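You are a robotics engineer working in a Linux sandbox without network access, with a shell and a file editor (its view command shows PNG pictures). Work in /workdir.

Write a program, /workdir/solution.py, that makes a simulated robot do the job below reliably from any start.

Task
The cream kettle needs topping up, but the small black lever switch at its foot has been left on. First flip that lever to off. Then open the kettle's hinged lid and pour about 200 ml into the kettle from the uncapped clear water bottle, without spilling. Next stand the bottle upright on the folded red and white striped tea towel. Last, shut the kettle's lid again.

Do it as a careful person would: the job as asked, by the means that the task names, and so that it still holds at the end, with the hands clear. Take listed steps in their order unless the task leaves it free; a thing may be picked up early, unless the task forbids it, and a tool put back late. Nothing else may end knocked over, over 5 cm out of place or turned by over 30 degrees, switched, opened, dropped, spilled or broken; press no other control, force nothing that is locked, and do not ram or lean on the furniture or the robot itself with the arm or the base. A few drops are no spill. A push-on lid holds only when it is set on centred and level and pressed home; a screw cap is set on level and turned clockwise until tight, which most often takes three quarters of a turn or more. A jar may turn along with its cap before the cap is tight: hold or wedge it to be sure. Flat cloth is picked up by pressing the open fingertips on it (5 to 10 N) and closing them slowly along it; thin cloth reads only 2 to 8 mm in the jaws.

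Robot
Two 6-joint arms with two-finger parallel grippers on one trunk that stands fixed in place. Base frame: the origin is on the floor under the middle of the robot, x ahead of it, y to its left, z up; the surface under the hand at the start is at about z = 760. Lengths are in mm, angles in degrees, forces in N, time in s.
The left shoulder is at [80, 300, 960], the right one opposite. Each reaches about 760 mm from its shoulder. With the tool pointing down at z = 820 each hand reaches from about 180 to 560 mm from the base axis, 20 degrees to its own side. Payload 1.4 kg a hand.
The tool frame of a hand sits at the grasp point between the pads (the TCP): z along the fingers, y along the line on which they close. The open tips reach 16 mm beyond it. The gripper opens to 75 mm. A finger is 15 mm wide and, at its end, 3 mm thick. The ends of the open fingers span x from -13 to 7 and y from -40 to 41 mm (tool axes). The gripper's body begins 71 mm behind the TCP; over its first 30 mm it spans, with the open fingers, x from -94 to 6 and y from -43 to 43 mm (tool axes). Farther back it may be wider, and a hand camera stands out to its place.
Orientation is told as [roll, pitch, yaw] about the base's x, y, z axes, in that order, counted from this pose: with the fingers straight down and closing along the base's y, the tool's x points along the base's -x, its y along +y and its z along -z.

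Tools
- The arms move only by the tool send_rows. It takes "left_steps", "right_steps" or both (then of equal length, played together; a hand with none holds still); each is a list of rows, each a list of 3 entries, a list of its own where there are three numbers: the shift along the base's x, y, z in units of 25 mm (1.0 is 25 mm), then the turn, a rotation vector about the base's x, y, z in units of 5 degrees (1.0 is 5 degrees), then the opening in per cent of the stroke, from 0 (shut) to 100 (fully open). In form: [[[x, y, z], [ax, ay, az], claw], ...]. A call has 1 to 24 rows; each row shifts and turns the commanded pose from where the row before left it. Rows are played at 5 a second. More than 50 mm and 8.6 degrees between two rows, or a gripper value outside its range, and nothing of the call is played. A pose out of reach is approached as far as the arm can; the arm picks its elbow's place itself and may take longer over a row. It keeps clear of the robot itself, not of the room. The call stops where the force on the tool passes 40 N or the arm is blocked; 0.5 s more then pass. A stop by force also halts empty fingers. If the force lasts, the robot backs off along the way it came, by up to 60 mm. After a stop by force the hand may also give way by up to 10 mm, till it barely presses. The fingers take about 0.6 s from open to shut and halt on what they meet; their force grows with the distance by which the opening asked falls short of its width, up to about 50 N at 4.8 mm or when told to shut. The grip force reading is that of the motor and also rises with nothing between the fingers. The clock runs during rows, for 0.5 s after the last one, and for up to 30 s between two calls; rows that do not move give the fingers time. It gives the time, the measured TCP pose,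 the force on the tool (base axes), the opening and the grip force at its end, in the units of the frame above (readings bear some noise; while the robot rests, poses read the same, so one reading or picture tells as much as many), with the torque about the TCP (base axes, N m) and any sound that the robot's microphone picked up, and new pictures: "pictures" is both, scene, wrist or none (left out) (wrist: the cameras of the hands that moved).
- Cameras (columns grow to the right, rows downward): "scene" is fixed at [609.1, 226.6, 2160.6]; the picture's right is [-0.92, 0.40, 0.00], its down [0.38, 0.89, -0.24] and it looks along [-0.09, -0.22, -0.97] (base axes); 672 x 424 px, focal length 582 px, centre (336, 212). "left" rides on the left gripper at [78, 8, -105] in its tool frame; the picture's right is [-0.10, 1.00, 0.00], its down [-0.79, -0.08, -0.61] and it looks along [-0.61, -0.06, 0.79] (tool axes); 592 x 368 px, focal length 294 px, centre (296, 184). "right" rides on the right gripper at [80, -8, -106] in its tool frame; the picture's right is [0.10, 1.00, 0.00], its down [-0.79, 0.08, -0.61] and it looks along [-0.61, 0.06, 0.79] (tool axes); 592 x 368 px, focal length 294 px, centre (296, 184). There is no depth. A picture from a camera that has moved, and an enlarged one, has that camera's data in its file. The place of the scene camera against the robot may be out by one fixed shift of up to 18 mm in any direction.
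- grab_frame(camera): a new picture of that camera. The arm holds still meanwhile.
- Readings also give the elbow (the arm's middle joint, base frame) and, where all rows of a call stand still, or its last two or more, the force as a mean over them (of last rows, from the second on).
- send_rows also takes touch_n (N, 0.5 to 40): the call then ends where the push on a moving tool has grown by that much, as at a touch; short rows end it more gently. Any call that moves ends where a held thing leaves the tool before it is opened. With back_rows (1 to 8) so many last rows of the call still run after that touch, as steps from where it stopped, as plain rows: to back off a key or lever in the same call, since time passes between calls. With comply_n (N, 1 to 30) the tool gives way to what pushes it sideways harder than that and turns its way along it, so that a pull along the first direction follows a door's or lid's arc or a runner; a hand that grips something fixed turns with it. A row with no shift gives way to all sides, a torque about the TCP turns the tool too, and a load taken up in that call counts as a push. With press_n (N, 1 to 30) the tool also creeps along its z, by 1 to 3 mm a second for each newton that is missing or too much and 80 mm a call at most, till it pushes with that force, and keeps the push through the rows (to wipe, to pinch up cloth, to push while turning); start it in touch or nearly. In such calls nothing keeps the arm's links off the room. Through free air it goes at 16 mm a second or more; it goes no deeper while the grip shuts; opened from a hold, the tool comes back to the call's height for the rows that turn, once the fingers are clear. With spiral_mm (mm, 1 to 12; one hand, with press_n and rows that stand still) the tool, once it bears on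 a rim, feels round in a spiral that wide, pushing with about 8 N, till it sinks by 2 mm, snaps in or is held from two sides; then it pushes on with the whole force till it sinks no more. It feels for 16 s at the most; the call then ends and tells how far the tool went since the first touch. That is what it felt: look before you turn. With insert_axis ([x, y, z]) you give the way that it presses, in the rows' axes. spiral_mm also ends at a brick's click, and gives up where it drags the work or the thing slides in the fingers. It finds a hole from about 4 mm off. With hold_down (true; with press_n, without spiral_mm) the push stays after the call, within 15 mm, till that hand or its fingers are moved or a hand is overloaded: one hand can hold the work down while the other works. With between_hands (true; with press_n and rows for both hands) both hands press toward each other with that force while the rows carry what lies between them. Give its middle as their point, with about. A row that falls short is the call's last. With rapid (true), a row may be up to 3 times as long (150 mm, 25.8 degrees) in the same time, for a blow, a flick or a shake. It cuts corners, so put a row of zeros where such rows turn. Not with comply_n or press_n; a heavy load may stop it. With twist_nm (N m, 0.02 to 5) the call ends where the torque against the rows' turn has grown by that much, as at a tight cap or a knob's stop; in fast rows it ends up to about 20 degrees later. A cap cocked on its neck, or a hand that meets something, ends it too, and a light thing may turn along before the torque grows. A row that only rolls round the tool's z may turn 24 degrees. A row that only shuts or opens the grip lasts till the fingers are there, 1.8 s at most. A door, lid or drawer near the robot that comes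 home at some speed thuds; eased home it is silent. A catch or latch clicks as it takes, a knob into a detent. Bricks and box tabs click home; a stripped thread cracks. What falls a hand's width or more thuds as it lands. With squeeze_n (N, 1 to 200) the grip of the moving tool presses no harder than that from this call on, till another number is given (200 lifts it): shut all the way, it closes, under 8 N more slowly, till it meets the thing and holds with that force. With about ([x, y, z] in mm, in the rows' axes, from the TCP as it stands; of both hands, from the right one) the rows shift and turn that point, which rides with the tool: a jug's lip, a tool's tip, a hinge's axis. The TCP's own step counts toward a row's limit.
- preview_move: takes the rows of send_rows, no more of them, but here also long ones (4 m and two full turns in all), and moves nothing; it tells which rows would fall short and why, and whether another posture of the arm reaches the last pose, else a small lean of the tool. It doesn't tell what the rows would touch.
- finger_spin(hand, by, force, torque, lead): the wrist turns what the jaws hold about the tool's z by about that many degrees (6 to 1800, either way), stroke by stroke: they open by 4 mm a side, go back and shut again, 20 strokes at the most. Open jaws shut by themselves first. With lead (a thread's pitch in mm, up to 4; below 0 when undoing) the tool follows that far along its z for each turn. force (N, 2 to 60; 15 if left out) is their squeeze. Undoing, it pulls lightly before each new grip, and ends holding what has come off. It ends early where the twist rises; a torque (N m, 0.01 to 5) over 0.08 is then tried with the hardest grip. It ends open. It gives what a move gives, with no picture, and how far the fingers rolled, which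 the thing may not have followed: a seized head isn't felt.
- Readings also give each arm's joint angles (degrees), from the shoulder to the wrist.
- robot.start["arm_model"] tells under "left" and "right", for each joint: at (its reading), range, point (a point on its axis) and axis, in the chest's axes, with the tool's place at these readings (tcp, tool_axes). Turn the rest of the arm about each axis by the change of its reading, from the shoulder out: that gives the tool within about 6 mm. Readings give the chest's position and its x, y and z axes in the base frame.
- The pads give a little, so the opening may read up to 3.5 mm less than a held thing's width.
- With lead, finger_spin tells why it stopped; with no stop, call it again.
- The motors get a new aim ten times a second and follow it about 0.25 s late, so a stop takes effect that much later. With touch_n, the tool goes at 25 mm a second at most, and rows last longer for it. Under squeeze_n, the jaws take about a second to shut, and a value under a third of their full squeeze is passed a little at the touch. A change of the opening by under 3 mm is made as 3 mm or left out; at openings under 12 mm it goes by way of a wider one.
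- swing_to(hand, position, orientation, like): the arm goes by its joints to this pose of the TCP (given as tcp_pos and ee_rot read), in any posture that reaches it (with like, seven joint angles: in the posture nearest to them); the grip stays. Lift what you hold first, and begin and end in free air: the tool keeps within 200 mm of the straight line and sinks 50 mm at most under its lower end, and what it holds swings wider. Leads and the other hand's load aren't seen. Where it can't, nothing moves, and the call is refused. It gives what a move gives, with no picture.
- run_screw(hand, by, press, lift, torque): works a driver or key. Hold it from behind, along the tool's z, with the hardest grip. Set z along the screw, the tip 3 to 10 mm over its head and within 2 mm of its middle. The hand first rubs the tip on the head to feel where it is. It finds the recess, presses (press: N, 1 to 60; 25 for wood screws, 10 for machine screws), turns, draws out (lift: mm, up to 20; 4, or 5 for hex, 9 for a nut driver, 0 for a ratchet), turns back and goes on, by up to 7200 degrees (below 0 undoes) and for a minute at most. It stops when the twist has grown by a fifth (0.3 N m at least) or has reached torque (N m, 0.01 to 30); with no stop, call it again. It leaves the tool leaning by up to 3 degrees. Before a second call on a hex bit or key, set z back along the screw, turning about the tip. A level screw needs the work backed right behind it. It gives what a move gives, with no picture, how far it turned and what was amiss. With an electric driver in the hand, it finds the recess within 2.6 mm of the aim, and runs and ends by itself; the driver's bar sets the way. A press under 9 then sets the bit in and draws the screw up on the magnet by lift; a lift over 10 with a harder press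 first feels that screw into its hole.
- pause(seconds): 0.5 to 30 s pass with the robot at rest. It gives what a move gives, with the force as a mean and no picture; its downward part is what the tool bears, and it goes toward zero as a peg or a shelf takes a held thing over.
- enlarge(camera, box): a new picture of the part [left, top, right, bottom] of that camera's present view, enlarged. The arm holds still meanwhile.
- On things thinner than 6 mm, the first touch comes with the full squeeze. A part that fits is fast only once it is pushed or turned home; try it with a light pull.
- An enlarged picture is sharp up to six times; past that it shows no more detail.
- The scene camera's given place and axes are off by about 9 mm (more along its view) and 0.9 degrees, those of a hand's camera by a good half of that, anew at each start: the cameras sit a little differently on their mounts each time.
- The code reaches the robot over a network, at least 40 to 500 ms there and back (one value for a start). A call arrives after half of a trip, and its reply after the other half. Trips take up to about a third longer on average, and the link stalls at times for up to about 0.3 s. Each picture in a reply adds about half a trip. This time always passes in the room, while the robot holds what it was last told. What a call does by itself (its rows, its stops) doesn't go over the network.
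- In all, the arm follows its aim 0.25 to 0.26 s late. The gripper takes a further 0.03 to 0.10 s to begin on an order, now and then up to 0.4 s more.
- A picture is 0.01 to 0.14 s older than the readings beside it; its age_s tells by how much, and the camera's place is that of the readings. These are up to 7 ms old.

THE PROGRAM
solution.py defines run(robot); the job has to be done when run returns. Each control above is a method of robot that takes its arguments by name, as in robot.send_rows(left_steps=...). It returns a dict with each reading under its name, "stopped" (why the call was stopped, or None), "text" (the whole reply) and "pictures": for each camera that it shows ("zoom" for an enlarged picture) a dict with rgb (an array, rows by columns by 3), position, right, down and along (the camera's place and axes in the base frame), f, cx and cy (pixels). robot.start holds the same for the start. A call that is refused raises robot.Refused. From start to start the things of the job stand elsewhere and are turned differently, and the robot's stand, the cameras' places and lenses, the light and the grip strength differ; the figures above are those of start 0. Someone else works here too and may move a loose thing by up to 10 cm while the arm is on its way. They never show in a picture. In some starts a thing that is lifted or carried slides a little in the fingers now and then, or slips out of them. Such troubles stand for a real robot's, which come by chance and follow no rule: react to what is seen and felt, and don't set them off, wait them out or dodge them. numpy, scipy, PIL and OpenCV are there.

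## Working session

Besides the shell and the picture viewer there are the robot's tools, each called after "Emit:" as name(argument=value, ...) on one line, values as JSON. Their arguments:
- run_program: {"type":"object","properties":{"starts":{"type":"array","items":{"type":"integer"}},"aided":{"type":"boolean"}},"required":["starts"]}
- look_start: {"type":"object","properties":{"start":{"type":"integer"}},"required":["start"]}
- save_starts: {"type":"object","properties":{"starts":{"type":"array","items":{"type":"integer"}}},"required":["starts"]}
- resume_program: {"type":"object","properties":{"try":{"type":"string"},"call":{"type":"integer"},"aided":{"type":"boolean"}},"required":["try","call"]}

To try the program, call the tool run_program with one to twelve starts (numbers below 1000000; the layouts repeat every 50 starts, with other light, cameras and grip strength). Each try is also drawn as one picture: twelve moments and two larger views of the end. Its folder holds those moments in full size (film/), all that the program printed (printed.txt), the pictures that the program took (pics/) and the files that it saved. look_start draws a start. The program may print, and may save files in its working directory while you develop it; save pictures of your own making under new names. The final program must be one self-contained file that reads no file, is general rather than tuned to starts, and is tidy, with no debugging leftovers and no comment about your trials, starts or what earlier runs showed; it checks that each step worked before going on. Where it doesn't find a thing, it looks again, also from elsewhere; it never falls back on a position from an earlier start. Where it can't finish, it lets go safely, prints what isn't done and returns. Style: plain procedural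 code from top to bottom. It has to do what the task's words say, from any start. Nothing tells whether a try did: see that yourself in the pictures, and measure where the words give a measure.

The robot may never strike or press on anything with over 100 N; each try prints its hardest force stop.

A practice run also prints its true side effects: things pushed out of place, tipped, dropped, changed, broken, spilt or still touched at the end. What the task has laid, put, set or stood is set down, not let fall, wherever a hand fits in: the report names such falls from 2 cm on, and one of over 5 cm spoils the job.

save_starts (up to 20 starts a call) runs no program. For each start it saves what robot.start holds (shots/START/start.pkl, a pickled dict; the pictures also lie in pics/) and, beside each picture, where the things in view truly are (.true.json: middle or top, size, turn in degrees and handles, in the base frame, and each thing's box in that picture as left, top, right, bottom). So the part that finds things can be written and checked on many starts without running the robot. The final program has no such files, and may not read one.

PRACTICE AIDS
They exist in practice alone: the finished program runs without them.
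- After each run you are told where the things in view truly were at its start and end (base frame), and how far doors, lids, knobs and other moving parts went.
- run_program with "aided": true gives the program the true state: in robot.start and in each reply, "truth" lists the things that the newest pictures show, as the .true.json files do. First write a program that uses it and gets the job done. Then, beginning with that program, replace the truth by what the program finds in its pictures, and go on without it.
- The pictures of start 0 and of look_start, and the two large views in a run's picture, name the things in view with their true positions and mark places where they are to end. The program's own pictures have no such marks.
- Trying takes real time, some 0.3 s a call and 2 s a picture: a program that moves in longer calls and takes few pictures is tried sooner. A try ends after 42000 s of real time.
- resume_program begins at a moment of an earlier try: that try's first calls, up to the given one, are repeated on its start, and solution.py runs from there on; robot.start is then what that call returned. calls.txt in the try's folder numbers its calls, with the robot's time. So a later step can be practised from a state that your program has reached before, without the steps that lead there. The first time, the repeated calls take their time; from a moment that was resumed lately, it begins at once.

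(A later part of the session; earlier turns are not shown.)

View /workdir/dev/s.png

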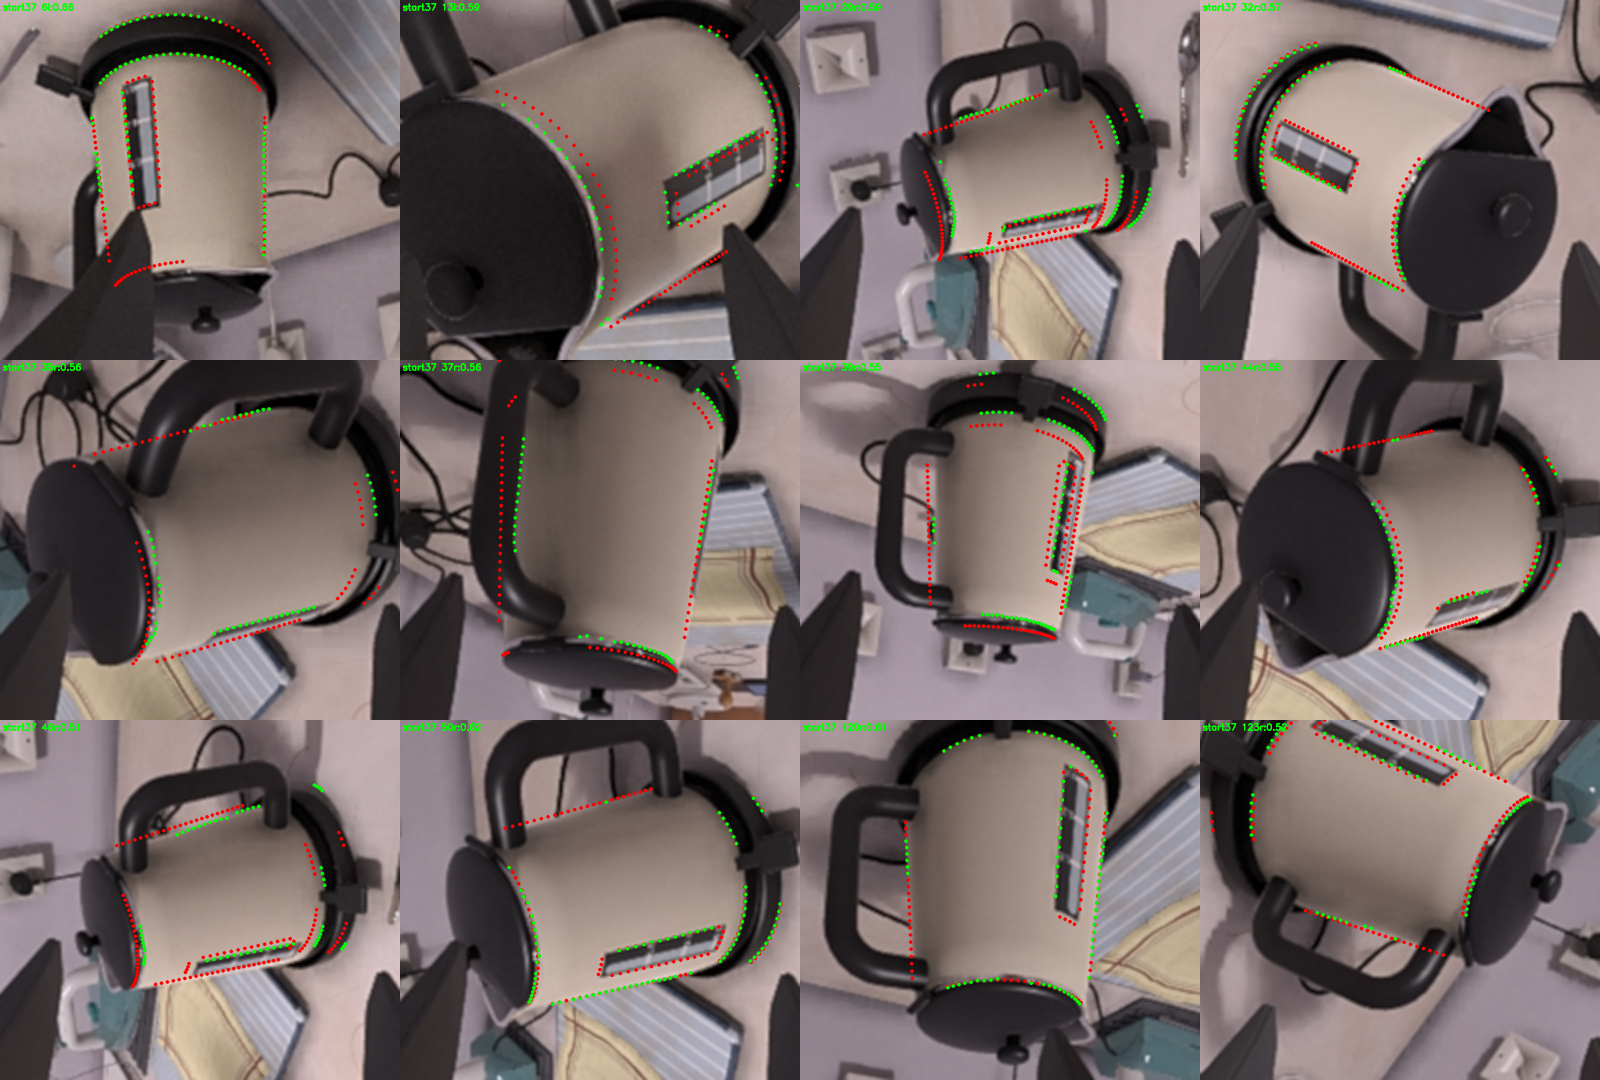

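```bash
cd /workdir/dev && ls -la . parts && wc -l parts/*.py && cat parts/a_head.py parts/b_move.py
```

```text
.:
total 68928
drwxr-xr-x 6 agent agent     4096 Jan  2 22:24 .
drwxr-xr-x 7 agent agent     4096 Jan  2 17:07 ..
drwxr-xr-x 2 agent agent     4096 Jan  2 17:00 __pycache__
-rw-r--r-- 1 agent agent  5281343 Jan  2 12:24 all.pkl
-rw-r--r-- 1 agent agent      350 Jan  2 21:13 build.py
-rw-r--r-- 1 agent agent   802164 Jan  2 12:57 cal2.pkl
-rw-r--r-- 1 agent agent   530347 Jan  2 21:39 cv_008_start0.pkl
-rw-r--r-- 1 agent agent   507907 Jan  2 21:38 cv_008_start13.pkl
-rw-r--r-- 1 agent agent   526739 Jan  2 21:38 cv_008_start19.pkl
-rw-r--r-- 1 agent agent   551723 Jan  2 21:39 cv_008_start9.pkl
-rw-r--r-- 1 agent agent   846672 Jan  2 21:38 cv_011_start0.pkl
-rw-r--r-- 1 agent agent   790719 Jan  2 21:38 cv_011_start9.pkl
-rw-r--r-- 1 agent agent   194400 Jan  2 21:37 cv_022_start12.pkl
-rw-r--r-- 1 agent agent   201299 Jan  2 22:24 cv_023_start1.pkl
-rw-r--r-- 1 agent agent   217656 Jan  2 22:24 cv_024_start12.pkl
-rw-r--r-- 1 agent agent   204793 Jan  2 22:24 cv_024_start20.pkl
-rw-r--r-- 1 agent agent   194982 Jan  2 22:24 cv_024_start26.pkl
-rw-r--r-- 1 agent agent   121309 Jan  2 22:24 cv_024_start37.pkl
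-rw-r--r-- 1 agent agent   205492 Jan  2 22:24 cv_024_start43.pkl
-rw-r--r-- 1 agent agent   223134 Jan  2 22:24 cv_024_start47.pkl
-rw-r--r-- 1 agent agent      182 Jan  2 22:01 dry.txt
-rw-r--r-- 1 agent agent     4339 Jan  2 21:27 dv.py
-rw-r--r-- 1 agent agent      534 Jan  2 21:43 ed.py
-rw-r--r-- 1 agent agent     1452 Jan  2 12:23 efit.py
-rw-r--r-- 1 agent agent     1147 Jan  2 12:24 efit2.py
-rw-r--r-- 1 agent agent     2834 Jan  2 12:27 feas.py
-rw-r--r-- 1 agent agent   186371 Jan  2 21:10 hh.pkl
-rw-r--r-- 1 agent agent     5560 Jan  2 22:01 hook.py
-rw-r--r-- 1 agent agent     1688 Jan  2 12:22 kfit.py
-rw-r--r-- 1 agent agent      846 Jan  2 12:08 kin.py
-rw-r--r-- 1 agent agent     1557 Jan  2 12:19 kmodel.py
-rw-r--r-- 1 agent agent 39708467 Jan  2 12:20 kv.pkl
-rw-r--r-- 1 agent agent   175878 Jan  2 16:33 layouts.pkl
-rw-r--r-- 1 agent agent     5499 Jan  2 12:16 lib.py
-rw-r--r-- 1 agent agent      596 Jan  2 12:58 mkjob.py
-rw-r--r-- 1 agent agent     3763 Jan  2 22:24 o1
-rw-r--r-- 1 agent agent     2590 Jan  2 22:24 o2
-rw-r--r-- 1 agent agent     1009 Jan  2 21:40 o3
-rw-r--r-- 1 agent agent     1022 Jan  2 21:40 o4
-rw-r--r-- 1 agent agent     1071 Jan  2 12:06 ov.py
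-rw-r--r-- 1 agent agent  3412515 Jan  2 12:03 ov0.png
-rw-r--r-- 1 agent agent  3385256 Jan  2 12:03 ov1.png
-rw-r--r-- 1 agent agent  3389329 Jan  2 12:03 ov2.png
-rw-r--r-- 1 agent agent  3150575 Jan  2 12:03 ov3.png
-rw-r--r-- 1 agent agent  3199307 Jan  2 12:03 ov4.png
drwxr-xr-x 2 agent agent     4096 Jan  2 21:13 parts
drwxr-xr-x 2 agent agent     4096 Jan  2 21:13 parts_ctx3
drwxr-xr-x 2 agent agent     4096 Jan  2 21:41 parts_ctx4
-rw-r--r-- 1 agent agent  2234725 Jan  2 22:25 s.png
-rw-r--r-- 1 agent agent      655 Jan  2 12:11 sheet.py
-rw-r--r-- 1 agent agent      725 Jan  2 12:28 t.py
-rw-r--r-- 1 agent agent      758 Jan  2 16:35 t10.py
-rw-r--r-- 1 agent agent     1011 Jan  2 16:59 t11.py
-rw-r--r-- 1 agent agent      847 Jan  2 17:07 t12.py
-rw-r--r-- 1 agent agent     1012 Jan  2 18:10 t13.py
-rw-r--r-- 1 agent agent     1009 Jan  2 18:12 t14.py
-rw-r--r-- 1 agent agent      937 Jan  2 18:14 t15.py
-rw-r--r-- 1 agent agent      316 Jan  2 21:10 t16.py
-rw-r--r-- 1 agent agent      973 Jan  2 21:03 t17.py
-rw-r--r-- 1 agent agent     1262 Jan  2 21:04 t18.py
-rw-r--r-- 1 agent agent     1161 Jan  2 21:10 t19.py
-rw-r--r-- 1 agent agent     1163 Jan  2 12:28 t2.py
-rw-r--r-- 1 agent agent     1046 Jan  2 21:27 t20.py
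-rw-r--r-- 1 agent agent      575 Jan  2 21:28 t21.py
-rw-r--r-- 1 agent agent     1454 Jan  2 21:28 t22.py
-rw-r--r-- 1 agent agent      464 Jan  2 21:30 t23.py
-rw-r--r-- 1 agent agent     2300 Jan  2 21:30 t24.py
-rw-r--r-- 1 agent agent      647 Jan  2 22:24 t25.py
-rw-r--r-- 1 agent agent     2073 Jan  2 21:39 t26.py
-rw-r--r-- 1 agent agent     1599 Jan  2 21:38 t27.py
-rw-r--r-- 1 agent agent     1524 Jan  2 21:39 t28.py
-rw-r--r-- 1 agent agent      785 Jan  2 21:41 t29.py
-rw-r--r-- 1 agent agent      945 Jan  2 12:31 t3.py
-rw-r--r-- 1 agent agent      204 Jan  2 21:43 t30.py
-rw-r--r-- 1 agent agent      610 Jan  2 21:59 t31.py
-rw-r--r-- 1 agent agent     1794 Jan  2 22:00 t32.py
-rw-r--r-- 1 agent agent      365 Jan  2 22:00 t33.py
-rw-r--r-- 1 agent agent      306 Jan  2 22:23 t34.py
-rw-r--r-- 1 agent agent      512 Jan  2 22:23 t35.py
-rw-r--r-- 1 agent agent     1913 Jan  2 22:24 t36.py
-rw-r--r-- 1 agent agent      945 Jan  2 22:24 t37.py
-rw-r--r-- 1 agent agent      706 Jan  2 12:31 t4.py
-rw-r--r-- 1 agent agent      736 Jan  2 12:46 t5.py
-rw-r--r-- 1 agent agent     1331 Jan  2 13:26 t6.py
-rw-r--r-- 1 agent agent      716 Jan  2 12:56 t7.py
-rw-r--r-- 1 agent agent     1654 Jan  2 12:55 t8.py
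-rw-r--r-- 1 agent agent     1375 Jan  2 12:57 t9.py
-rw-r--r-- 1 agent agent     9957 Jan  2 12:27 vis.py

parts:
total 96
drwxr-xr-x 2 agent agent  4096 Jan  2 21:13 .
drwxr-xr-x 6 agent agent  4096 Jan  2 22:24 ..
-rw-r--r-- 1 agent agent  8751 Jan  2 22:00 a_head.py
-rw-r--r-- 1 agent agent  4256 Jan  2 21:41 b_move.py
-rw-r--r-- 1 agent agent 15943 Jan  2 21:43 c_see.py
-rw-r--r-- 1 agent agent  5509 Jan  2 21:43 c_things.py
-rw-r--r-- 1 agent agent 13186 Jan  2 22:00 d_room.py
-rw-r--r-- 1 agent agent  3122 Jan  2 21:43 e_lever.py
-rw-r--r-- 1 agent agent  5406 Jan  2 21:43 f_lid.py
-rw-r--r-- 1 agent agent 11566 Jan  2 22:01 g_carry.py
-rw-r--r-- 1 agent agent  1686 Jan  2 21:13 h_run.py
  268 parts/a_head.py
   91 parts/b_move.py
  308 parts/c_see.py
   94 parts/c_things.py
  294 parts/d_room.py
   64 parts/e_lever.py
  123 parts/f_lid.py
  251 parts/g_carry.py
   40 parts/h_run.py
 1533 total
"""Switch the kettle off, top it up from the bottle, stand the bottle on the towel, shut the lid.

Lengths are in mm and angles in degrees. Everything is found with the two hand cameras.
"""
import itertools

import cv2
import numpy as np
from scipy.optimize import least_squares
from scipy.sparse.csgraph import dijkstra
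from scipy.spatial.transform import Rotation

TABLE = 760.0
UP = np.array([0.0, 0.0, 1.0])
NO_PUSH = np.zeros(3)

# The arms
SIDES = {"left": 1.0, "right": -1.0}
LOWEST = np.array([-148.0, -88, 2, -88, -88, -118])
HIGHEST = np.array([148.0, 118, 175, 88, 88, 118])
FRICTION_LAG = np.array([0.18, 0.43, 0.42, 0.34, 0.26, 0.29])
STIFFNESS = np.radians([80.0, 80, 80, 12, 12, 12])
BACKLASH = np.array([0.12, 0.06, 0.02, 0.02, 0.02, 0.0])
WRIST_TO_TCP = np.array([44.0, 0, 166.3])
TOOL_DOWN = np.diag([-1.0, 1, -1])
TOOL_AHEAD = np.array([[0.0, 0, 1], [0, 1, 0], [-1, 0, 0]])
STROKE = 75.0

# The kettle, from the middle of its foot, with x toward the spout
RIM = 212.0
HINGE = np.array([-62.0, 0, 214])
KNOB = np.array([11.0, 0, 236.7])
LID_AJAR = 3.0
LID_OPEN = 82.0
LEVER_BEARING = 120.0
LEVER_PIVOT = np.array([73.0, 0, 38])
LEVER_ON = 14.0
HOOK_GAP = 46.0
KNOB_GAP = 42.0

# The bottle, from the middle of its foot, and the towel
RING = 198.0
LIP = np.array([12.0, 0, 213])
BOTTLE_NEAR = 75.0
GRIPS = ((12, 102, 0), (20, 92, 2), (6, 112, 3), (28, 85, 5))  # pitch, height, cost
TOWEL_TOP = 17.0

# Pouring, in grams or ml: what the bottle holds back at each tilt follows from its shape
WANTED = 200.0
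BOTTLE_MASS = 58.0
HELD_BACK = (21, 43, 76, 116, 205, 297, 341, 381, 412, 434, 450, 473, 487, 497)
AT_TILT = (97, 95, 93, 91, 87, 83, 81, 79, 77, 75, 73, 69, 65, 59)
STILL_RUNNING = 30.0


class Unfinished(Exception):
    """The job cannot go on."""


class Slipped(Unfinished):
    """The bottle has left the hand."""


# ---------------------------------------------------------------- geometry

def rx(angle):
    c, s = np.cos(np.radians(angle)), np.sin(np.radians(angle))
    return np.array([[1, 0, 0], [0, c, -s], [0, s, c]])


def ry(angle):
    c, s = np.cos(np.radians(angle)), np.sin(np.radians(angle))
    return np.array([[c, 0, s], [0, 1, 0], [-s, 0, c]])


def rz(angle):
    c, s = np.cos(np.radians(angle)), np.sin(np.radians(angle))
    return np.array([[c, -s, 0], [s, c, 0], [0, 0, 1]])


def turn_by(vector):
    return Rotation.from_rotvec(np.radians(vector)).as_matrix()


def turn_of(matrix):
    return np.degrees(Rotation.from_matrix(matrix).as_rotvec())


def length(v):
    return np.linalg.norm(v, axis=-1)


def unit(v):
    return v / (length(v)[..., None] + 1e-9)


def bearing(v):
    return np.degrees(np.arctan2(v[1], v[0]))


def elevation(v):
    return bearing([length(v[:2]), v[2]])


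def wrapped(angle):
    return (angle + 180) % 360 - 180


def pointing(heading, pitch, roll=0.0):
    """Tool axes with the fingers along a heading, pitched below the level."""
    return rz(heading) @ ry(pitch) @ TOOL_AHEAD @ rz(roll)


def circle(radius, height, angles):
    a = np.radians(angles)
    return np.stack(np.broadcast_arrays(radius * np.cos(a), radius * np.sin(a), height), -1)


def placed(pose, points):
    return pose[0] + np.asarray(points, float) @ pose[1].T


def within(pose, points):
    return (np.asarray(points, float) - pose[0]) @ pose[1]


def chained(outer, inner):
    return placed(outer, inner[0]), outer[1] @ inner[1]


def inverted(pose):
    return -pose[0] @ pose[1], pose[1].T


def shifted(pose, by):
    return pose[0] + by, pose[1]


def backed(pose, distance):
    return pose[0] - distance * pose[1][:, 2], pose[1]


def between(start, end, count):
    turn = turn_of(end[1] @ start[1].T)
    return [(start[0] + t * (end[0] - start[0]), turn_by(t * turn) @ start[1])
            for t in np.linspace(0, 1, count + 1)[1:]]


# ---------------------------------------------------------------- arm model

def links(arm, q):
    """The tool's pose, and the places of shoulder, elbow and the two wrist joints."""
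    swing = rz(q[0])
    shoulder = arm["root"] + 20 * swing[:, 0]
    elbow = shoulder + swing @ ry(q[1]) @ [0, 0, 264.0]
    wrist = elbow + swing @ ry(q[1] + q[2] - 90) @ [245, 0, 60.0]
    bent = swing @ ry(q[1] + q[2] + q[3] - 90)
    palm = wrist + 74 * bent[:, 0]
    axes = bent @ rz(q[4]) @ TOOL_AHEAD @ rz(q[5])
    return (palm + axes @ arm["tcp"], axes), (shoulder, elbow, wrist, palm)


def forward(arm, q):
    return links(arm, q)[0]


def inverse(arm, pose):
    """Joint angles for a tool pose; None where it is out of reach."""
    palm = pose[0] - pose[1] @ arm["tcp"] - arm["root"]
    swing = bearing(palm)
    axes = rz(-swing) @ pose[1]
    sideways = np.degrees(np.arcsin(np.clip(axes[1, 2], -1, 1)))
    pitch = bearing([axes[0, 2], -axes[2, 2]])
    roll = bearing((pointing(0, pitch) @ rx(-sideways)).T @ axes[:, 0])
    out = np.hypot(palm[0], palm[1]) - 20 - 74 * np.cos(np.radians(pitch))
    up = palm[2] + 74 * np.sin(np.radians(pitch))
    forearm = np.hypot(245, 60)
    cosine = (out ** 2 + up ** 2 - 264 ** 2 - forearm ** 2) / (2 * 264 * forearm)
    if abs(cosine) > 1:
        return None
    bend = np.arccos(cosine)
    lean = bearing([up, out]) - bearing([264 + forearm * cosine, forearm * np.sin(bend)])
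    elbow = np.degrees(bend) + bearing([245, 60])
    return np.array([swing, lean, elbow, pitch + 90 - lean - elbow, sideways, roll])


def leeway(q):
    """Degrees to the nearest joint limit or to the stretched elbow."""
    if q is None:
        return -99.0
    return min((q - LOWEST).min(), (HIGHEST - q).min(), (q[2] - 22) / 2)


def joint_axes(arm, q):
    (_, axes), (_, elbow, wrist, palm) = links(arm, q)
    across = rz(q[0])[:, 1]
    lines = np.array([UP, across, across, across, np.cross(unit(palm - wrist), across), axes[:, 2]])
    return lines, np.array([arm["root"], arm["root"] + 20 * rz(q[0])[:, 0], elbow, wrist, palm, palm])


def weight_torques(arm, q):
    """Torque in N m that the arm's own weight and its load put on each joint."""
    (tcp, axes), (shoulder, elbow, wrist, palm) = links(arm, q)
    lines, pivots = joint_axes(arm, q)
    masses = np.array([1.3, 1.0, 0.45, 0.4, 0.75, arm["load"]])
    places = np.array([(shoulder + elbow) / 2, (elbow + wrist) / 2, palm, palm + 20 * axes[:, 2],
                       palm + axes @ [15, 0, 80], tcp])
    carried = np.array([1, 2, 3, 4, 5, 5]) >= np.arange(6)[:, None]
    moments = (carried * masses) @ places - (carried @ masses)[:, None] * pivots
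    return (np.cross(moments, -9.81e-3 * UP) * lines).sum(1)


def give_under(arm, q, force, point):
    """How far the joints must be commanded beyond q for the hand to push with a force at a point."""
    lines, pivots = joint_axes(arm, q)
    return (np.cross((point - pivots) / 1000, force) * lines).sum(1) / STIFFNESS


def give_to_load(arm, q, load):
    return give_under(arm, q, 9.81 * load * UP, forward(arm, q)[0])


def misreading(arm, q):
    """How far the joints truly lie from their readings."""
    return arm["offsets"] + arm["flex"] * weight_torques(arm, q)


def joints_now(arm):
    return arm["read"] + misreading(arm, arm["read"]) + arm["slack"]


def tool_now(arm):
    return forward(arm, joints_now(arm))


def read_pose(reply, hand):
    axes = Rotation.from_euler("xyz", reply[hand + "_ee_rot"], degrees=True).as_matrix()
    return np.array(reply[hand + "_tcp_pos"], float), axes @ TOOL_DOWN


def camera_axes(picture):
    u, _, v = np.linalg.svd(np.array([picture["right"], picture["down"], picture["along"]]).T)
    return u @ v


def new_arm(robot, hand):
    """An arm as it truly is; under "told" is the arm that readings and commands stand for."""
    tool = read_pose(robot.start, hand)
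    picture = robot.start["pictures"][hand]
    told = dict(root=np.array([60, 300 * SIDES[hand], 960.0]), tcp=WRIST_TO_TCP)
    arm = dict(told, told=told, hand=hand, side=SIDES[hand], home=inverse(told, tool), aim=tool,
               sag=np.zeros(6), way=np.zeros(6), extra=np.zeros(6), opening=STROKE, load=0.0, hold=None,
               offsets=np.zeros(6), flex=np.zeros(6), slack=np.zeros(6), skew=np.zeros(3), views=[], kettle=None,
               mount=chained(inverted(tool), (np.array(picture["position"]), camera_axes(picture))),
               brightest=picture["rgb"].max(2), tint=None)
    take_readings(arm, robot.start)
    return arm


def take_readings(arm, reply):
    hand = arm["hand"]
    read = inverse(arm["told"], read_pose(reply, hand))
    moved = read - arm.get("read", read)
    arm["slack"] = np.clip(arm["slack"] - moved * (abs(moved) > 0.1), -BACKLASH, BACKLASH)
    arm["read"] = read
    arm["gap"] = reply[hand + "_finger_gap"]
    arm["resting"] = arm_points(arm, joints_now(arm), arm["gap"], hold=arm["hold"])


# ---------------------------------------------------------------- moving

def send(job, arm, poses, **options):
    """Play commanded poses as rows. Returns why the call was stopped, or None."""
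    rows, last = [], arm["aim"]
    for pose in poses:
        rows.append([((pose[0] - last[0]) / 25).tolist(), (turn_of(pose[1] @ last[1].T) / 5).tolist(),
                     100 * arm["opening"] / STROKE])
        last = pose
    reply = job["robot"].send_rows(**{arm["hand"] + "_steps": rows}, **options)
    for each in job["arms"].values():
        take_readings(each, reply)
    job["clicked"] |= "click" in reply["text"]
    arm["aim"] = read_pose(reply, arm["hand"]) if reply["stopped"] else last
    if "out of reach" in reply["text"] and not reply["stopped"]:
        command = arm["read"] + arm["sag"] + give_to_load(arm, arm["read"], arm["load"])
        arm["aim"] = forward(arm["told"], command)
        return "out of reach"
    return reply["stopped"]


def follow(job, arm, path, speed=40.0, push=None, load=None):
    """Move through true joint angles, easing in and out, with the commands ahead of the friction.

    speed is the longest row in mm. push is the force to end with where the hand is in touch with
    something; such a move learns nothing about the joints' sag. load is the mass that the hand bears
    at the end. Returns why the move was stopped, or None.
    """
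    wanted = np.array([arm["read"]] + [q - misreading(arm, q) - arm["slack"] for q in path])
    ways, way = [arm["way"]], arm["way"]
    for step in np.diff(wanted, axis=0):
        way = np.clip(way + step / 0.2, -1, 1)
        ways.append(way)
    commands = wanted + arm["sag"] + FRICTION_LAG * np.array(ways)
    loads = np.linspace(arm["load"], arm["load"] if load is None else load, len(commands))[1:]
    commands[1:] += [give_to_load(arm, q, mass) for q, mass in zip(path, loads)]
    arm["load"] = loads[-1]
    extra = np.zeros(6) if push is None else give_under(arm, path[-1], push, forward(arm, path[-1])[0])
    commands += np.linspace(arm["extra"], extra, len(commands))
    commands[0] = inverse(arm["told"], arm["aim"])
    fine = np.array([a + t * (b - a) for a, b in zip(commands, commands[1:]) for t in (0, .25, .5, .75)]
                    + [commands[-1]])
    poses = [forward(arm, q) for q in fine]
    steps = [max(length(b[0] - a[0]), 5.8 * length(turn_of(b[1] @ a[1].T))) + 1e-6
             for a, b in zip(poses, poses[1:])]
    run = np.r_[0, np.cumsum(steps)]
    calls = int(np.ceil(1.5 * run[-1] / speed / 23))
    count = int(np.ceil(1.5 * run[-1] / speed / calls)) + 1
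    t = np.arange(1, count + 1) / count
    for call in range(calls):
        marks = run[-1] * (call + t * t * (3 - 2 * t)) / calls
        rows = np.array([np.interp(marks, run, column) for column in fine.T]).T
        stopped = send(job, arm, [forward(arm["told"], q) for q in rows])
        if stopped:
            arm.update(sag=np.zeros(6), way=np.zeros(6), extra=np.zeros(6))
            return stopped
    arm["way"], arm["extra"] = way, extra
    if push is None:
        arm["sag"] = np.clip(arm["sag"] + 0.7 * (wanted[-1] - arm["read"]), -8, 8)
    return None


def solved(arm, poses):
    path = [inverse(arm, pose) for pose in poses]
    if min(map(leeway, path)) < -3:
        raise Unfinished("the %s arm cannot reach far enough" % arm["hand"])
    return path


def glide(job, arm, pose, speed=15.0, **options):
    """Move the tool in a straight line."""
    now = tool_now(arm)
    count = 1 + int(max(length(pose[0] - now[0]) / 15, length(turn_of(pose[1] @ now[1].T)) / 5))
    return follow(job, arm, solved(arm, between(now, pose, count)), speed, **options)


def reach(job, arm, pose, speed=10.0, tolerance=1.5):
    """Glide to a pose and correct until the tool rests there. Returns whether it came near."""
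    for attempt in range(6):
        now = tool_now(arm)
        miss = max(length(pose[0] - now[0]), 2 * length(turn_of(pose[1] @ now[1].T)))
        if miss < tolerance or attempt == 5 or glide(job, arm, pose, speed if attempt == 0 else 6):
            break
    return miss < tolerance + 4


def set_fingers(job, arm, opening, **options):
    arm["opening"] = opening
    send(job, arm, [arm["aim"]] * 4, **options)
```

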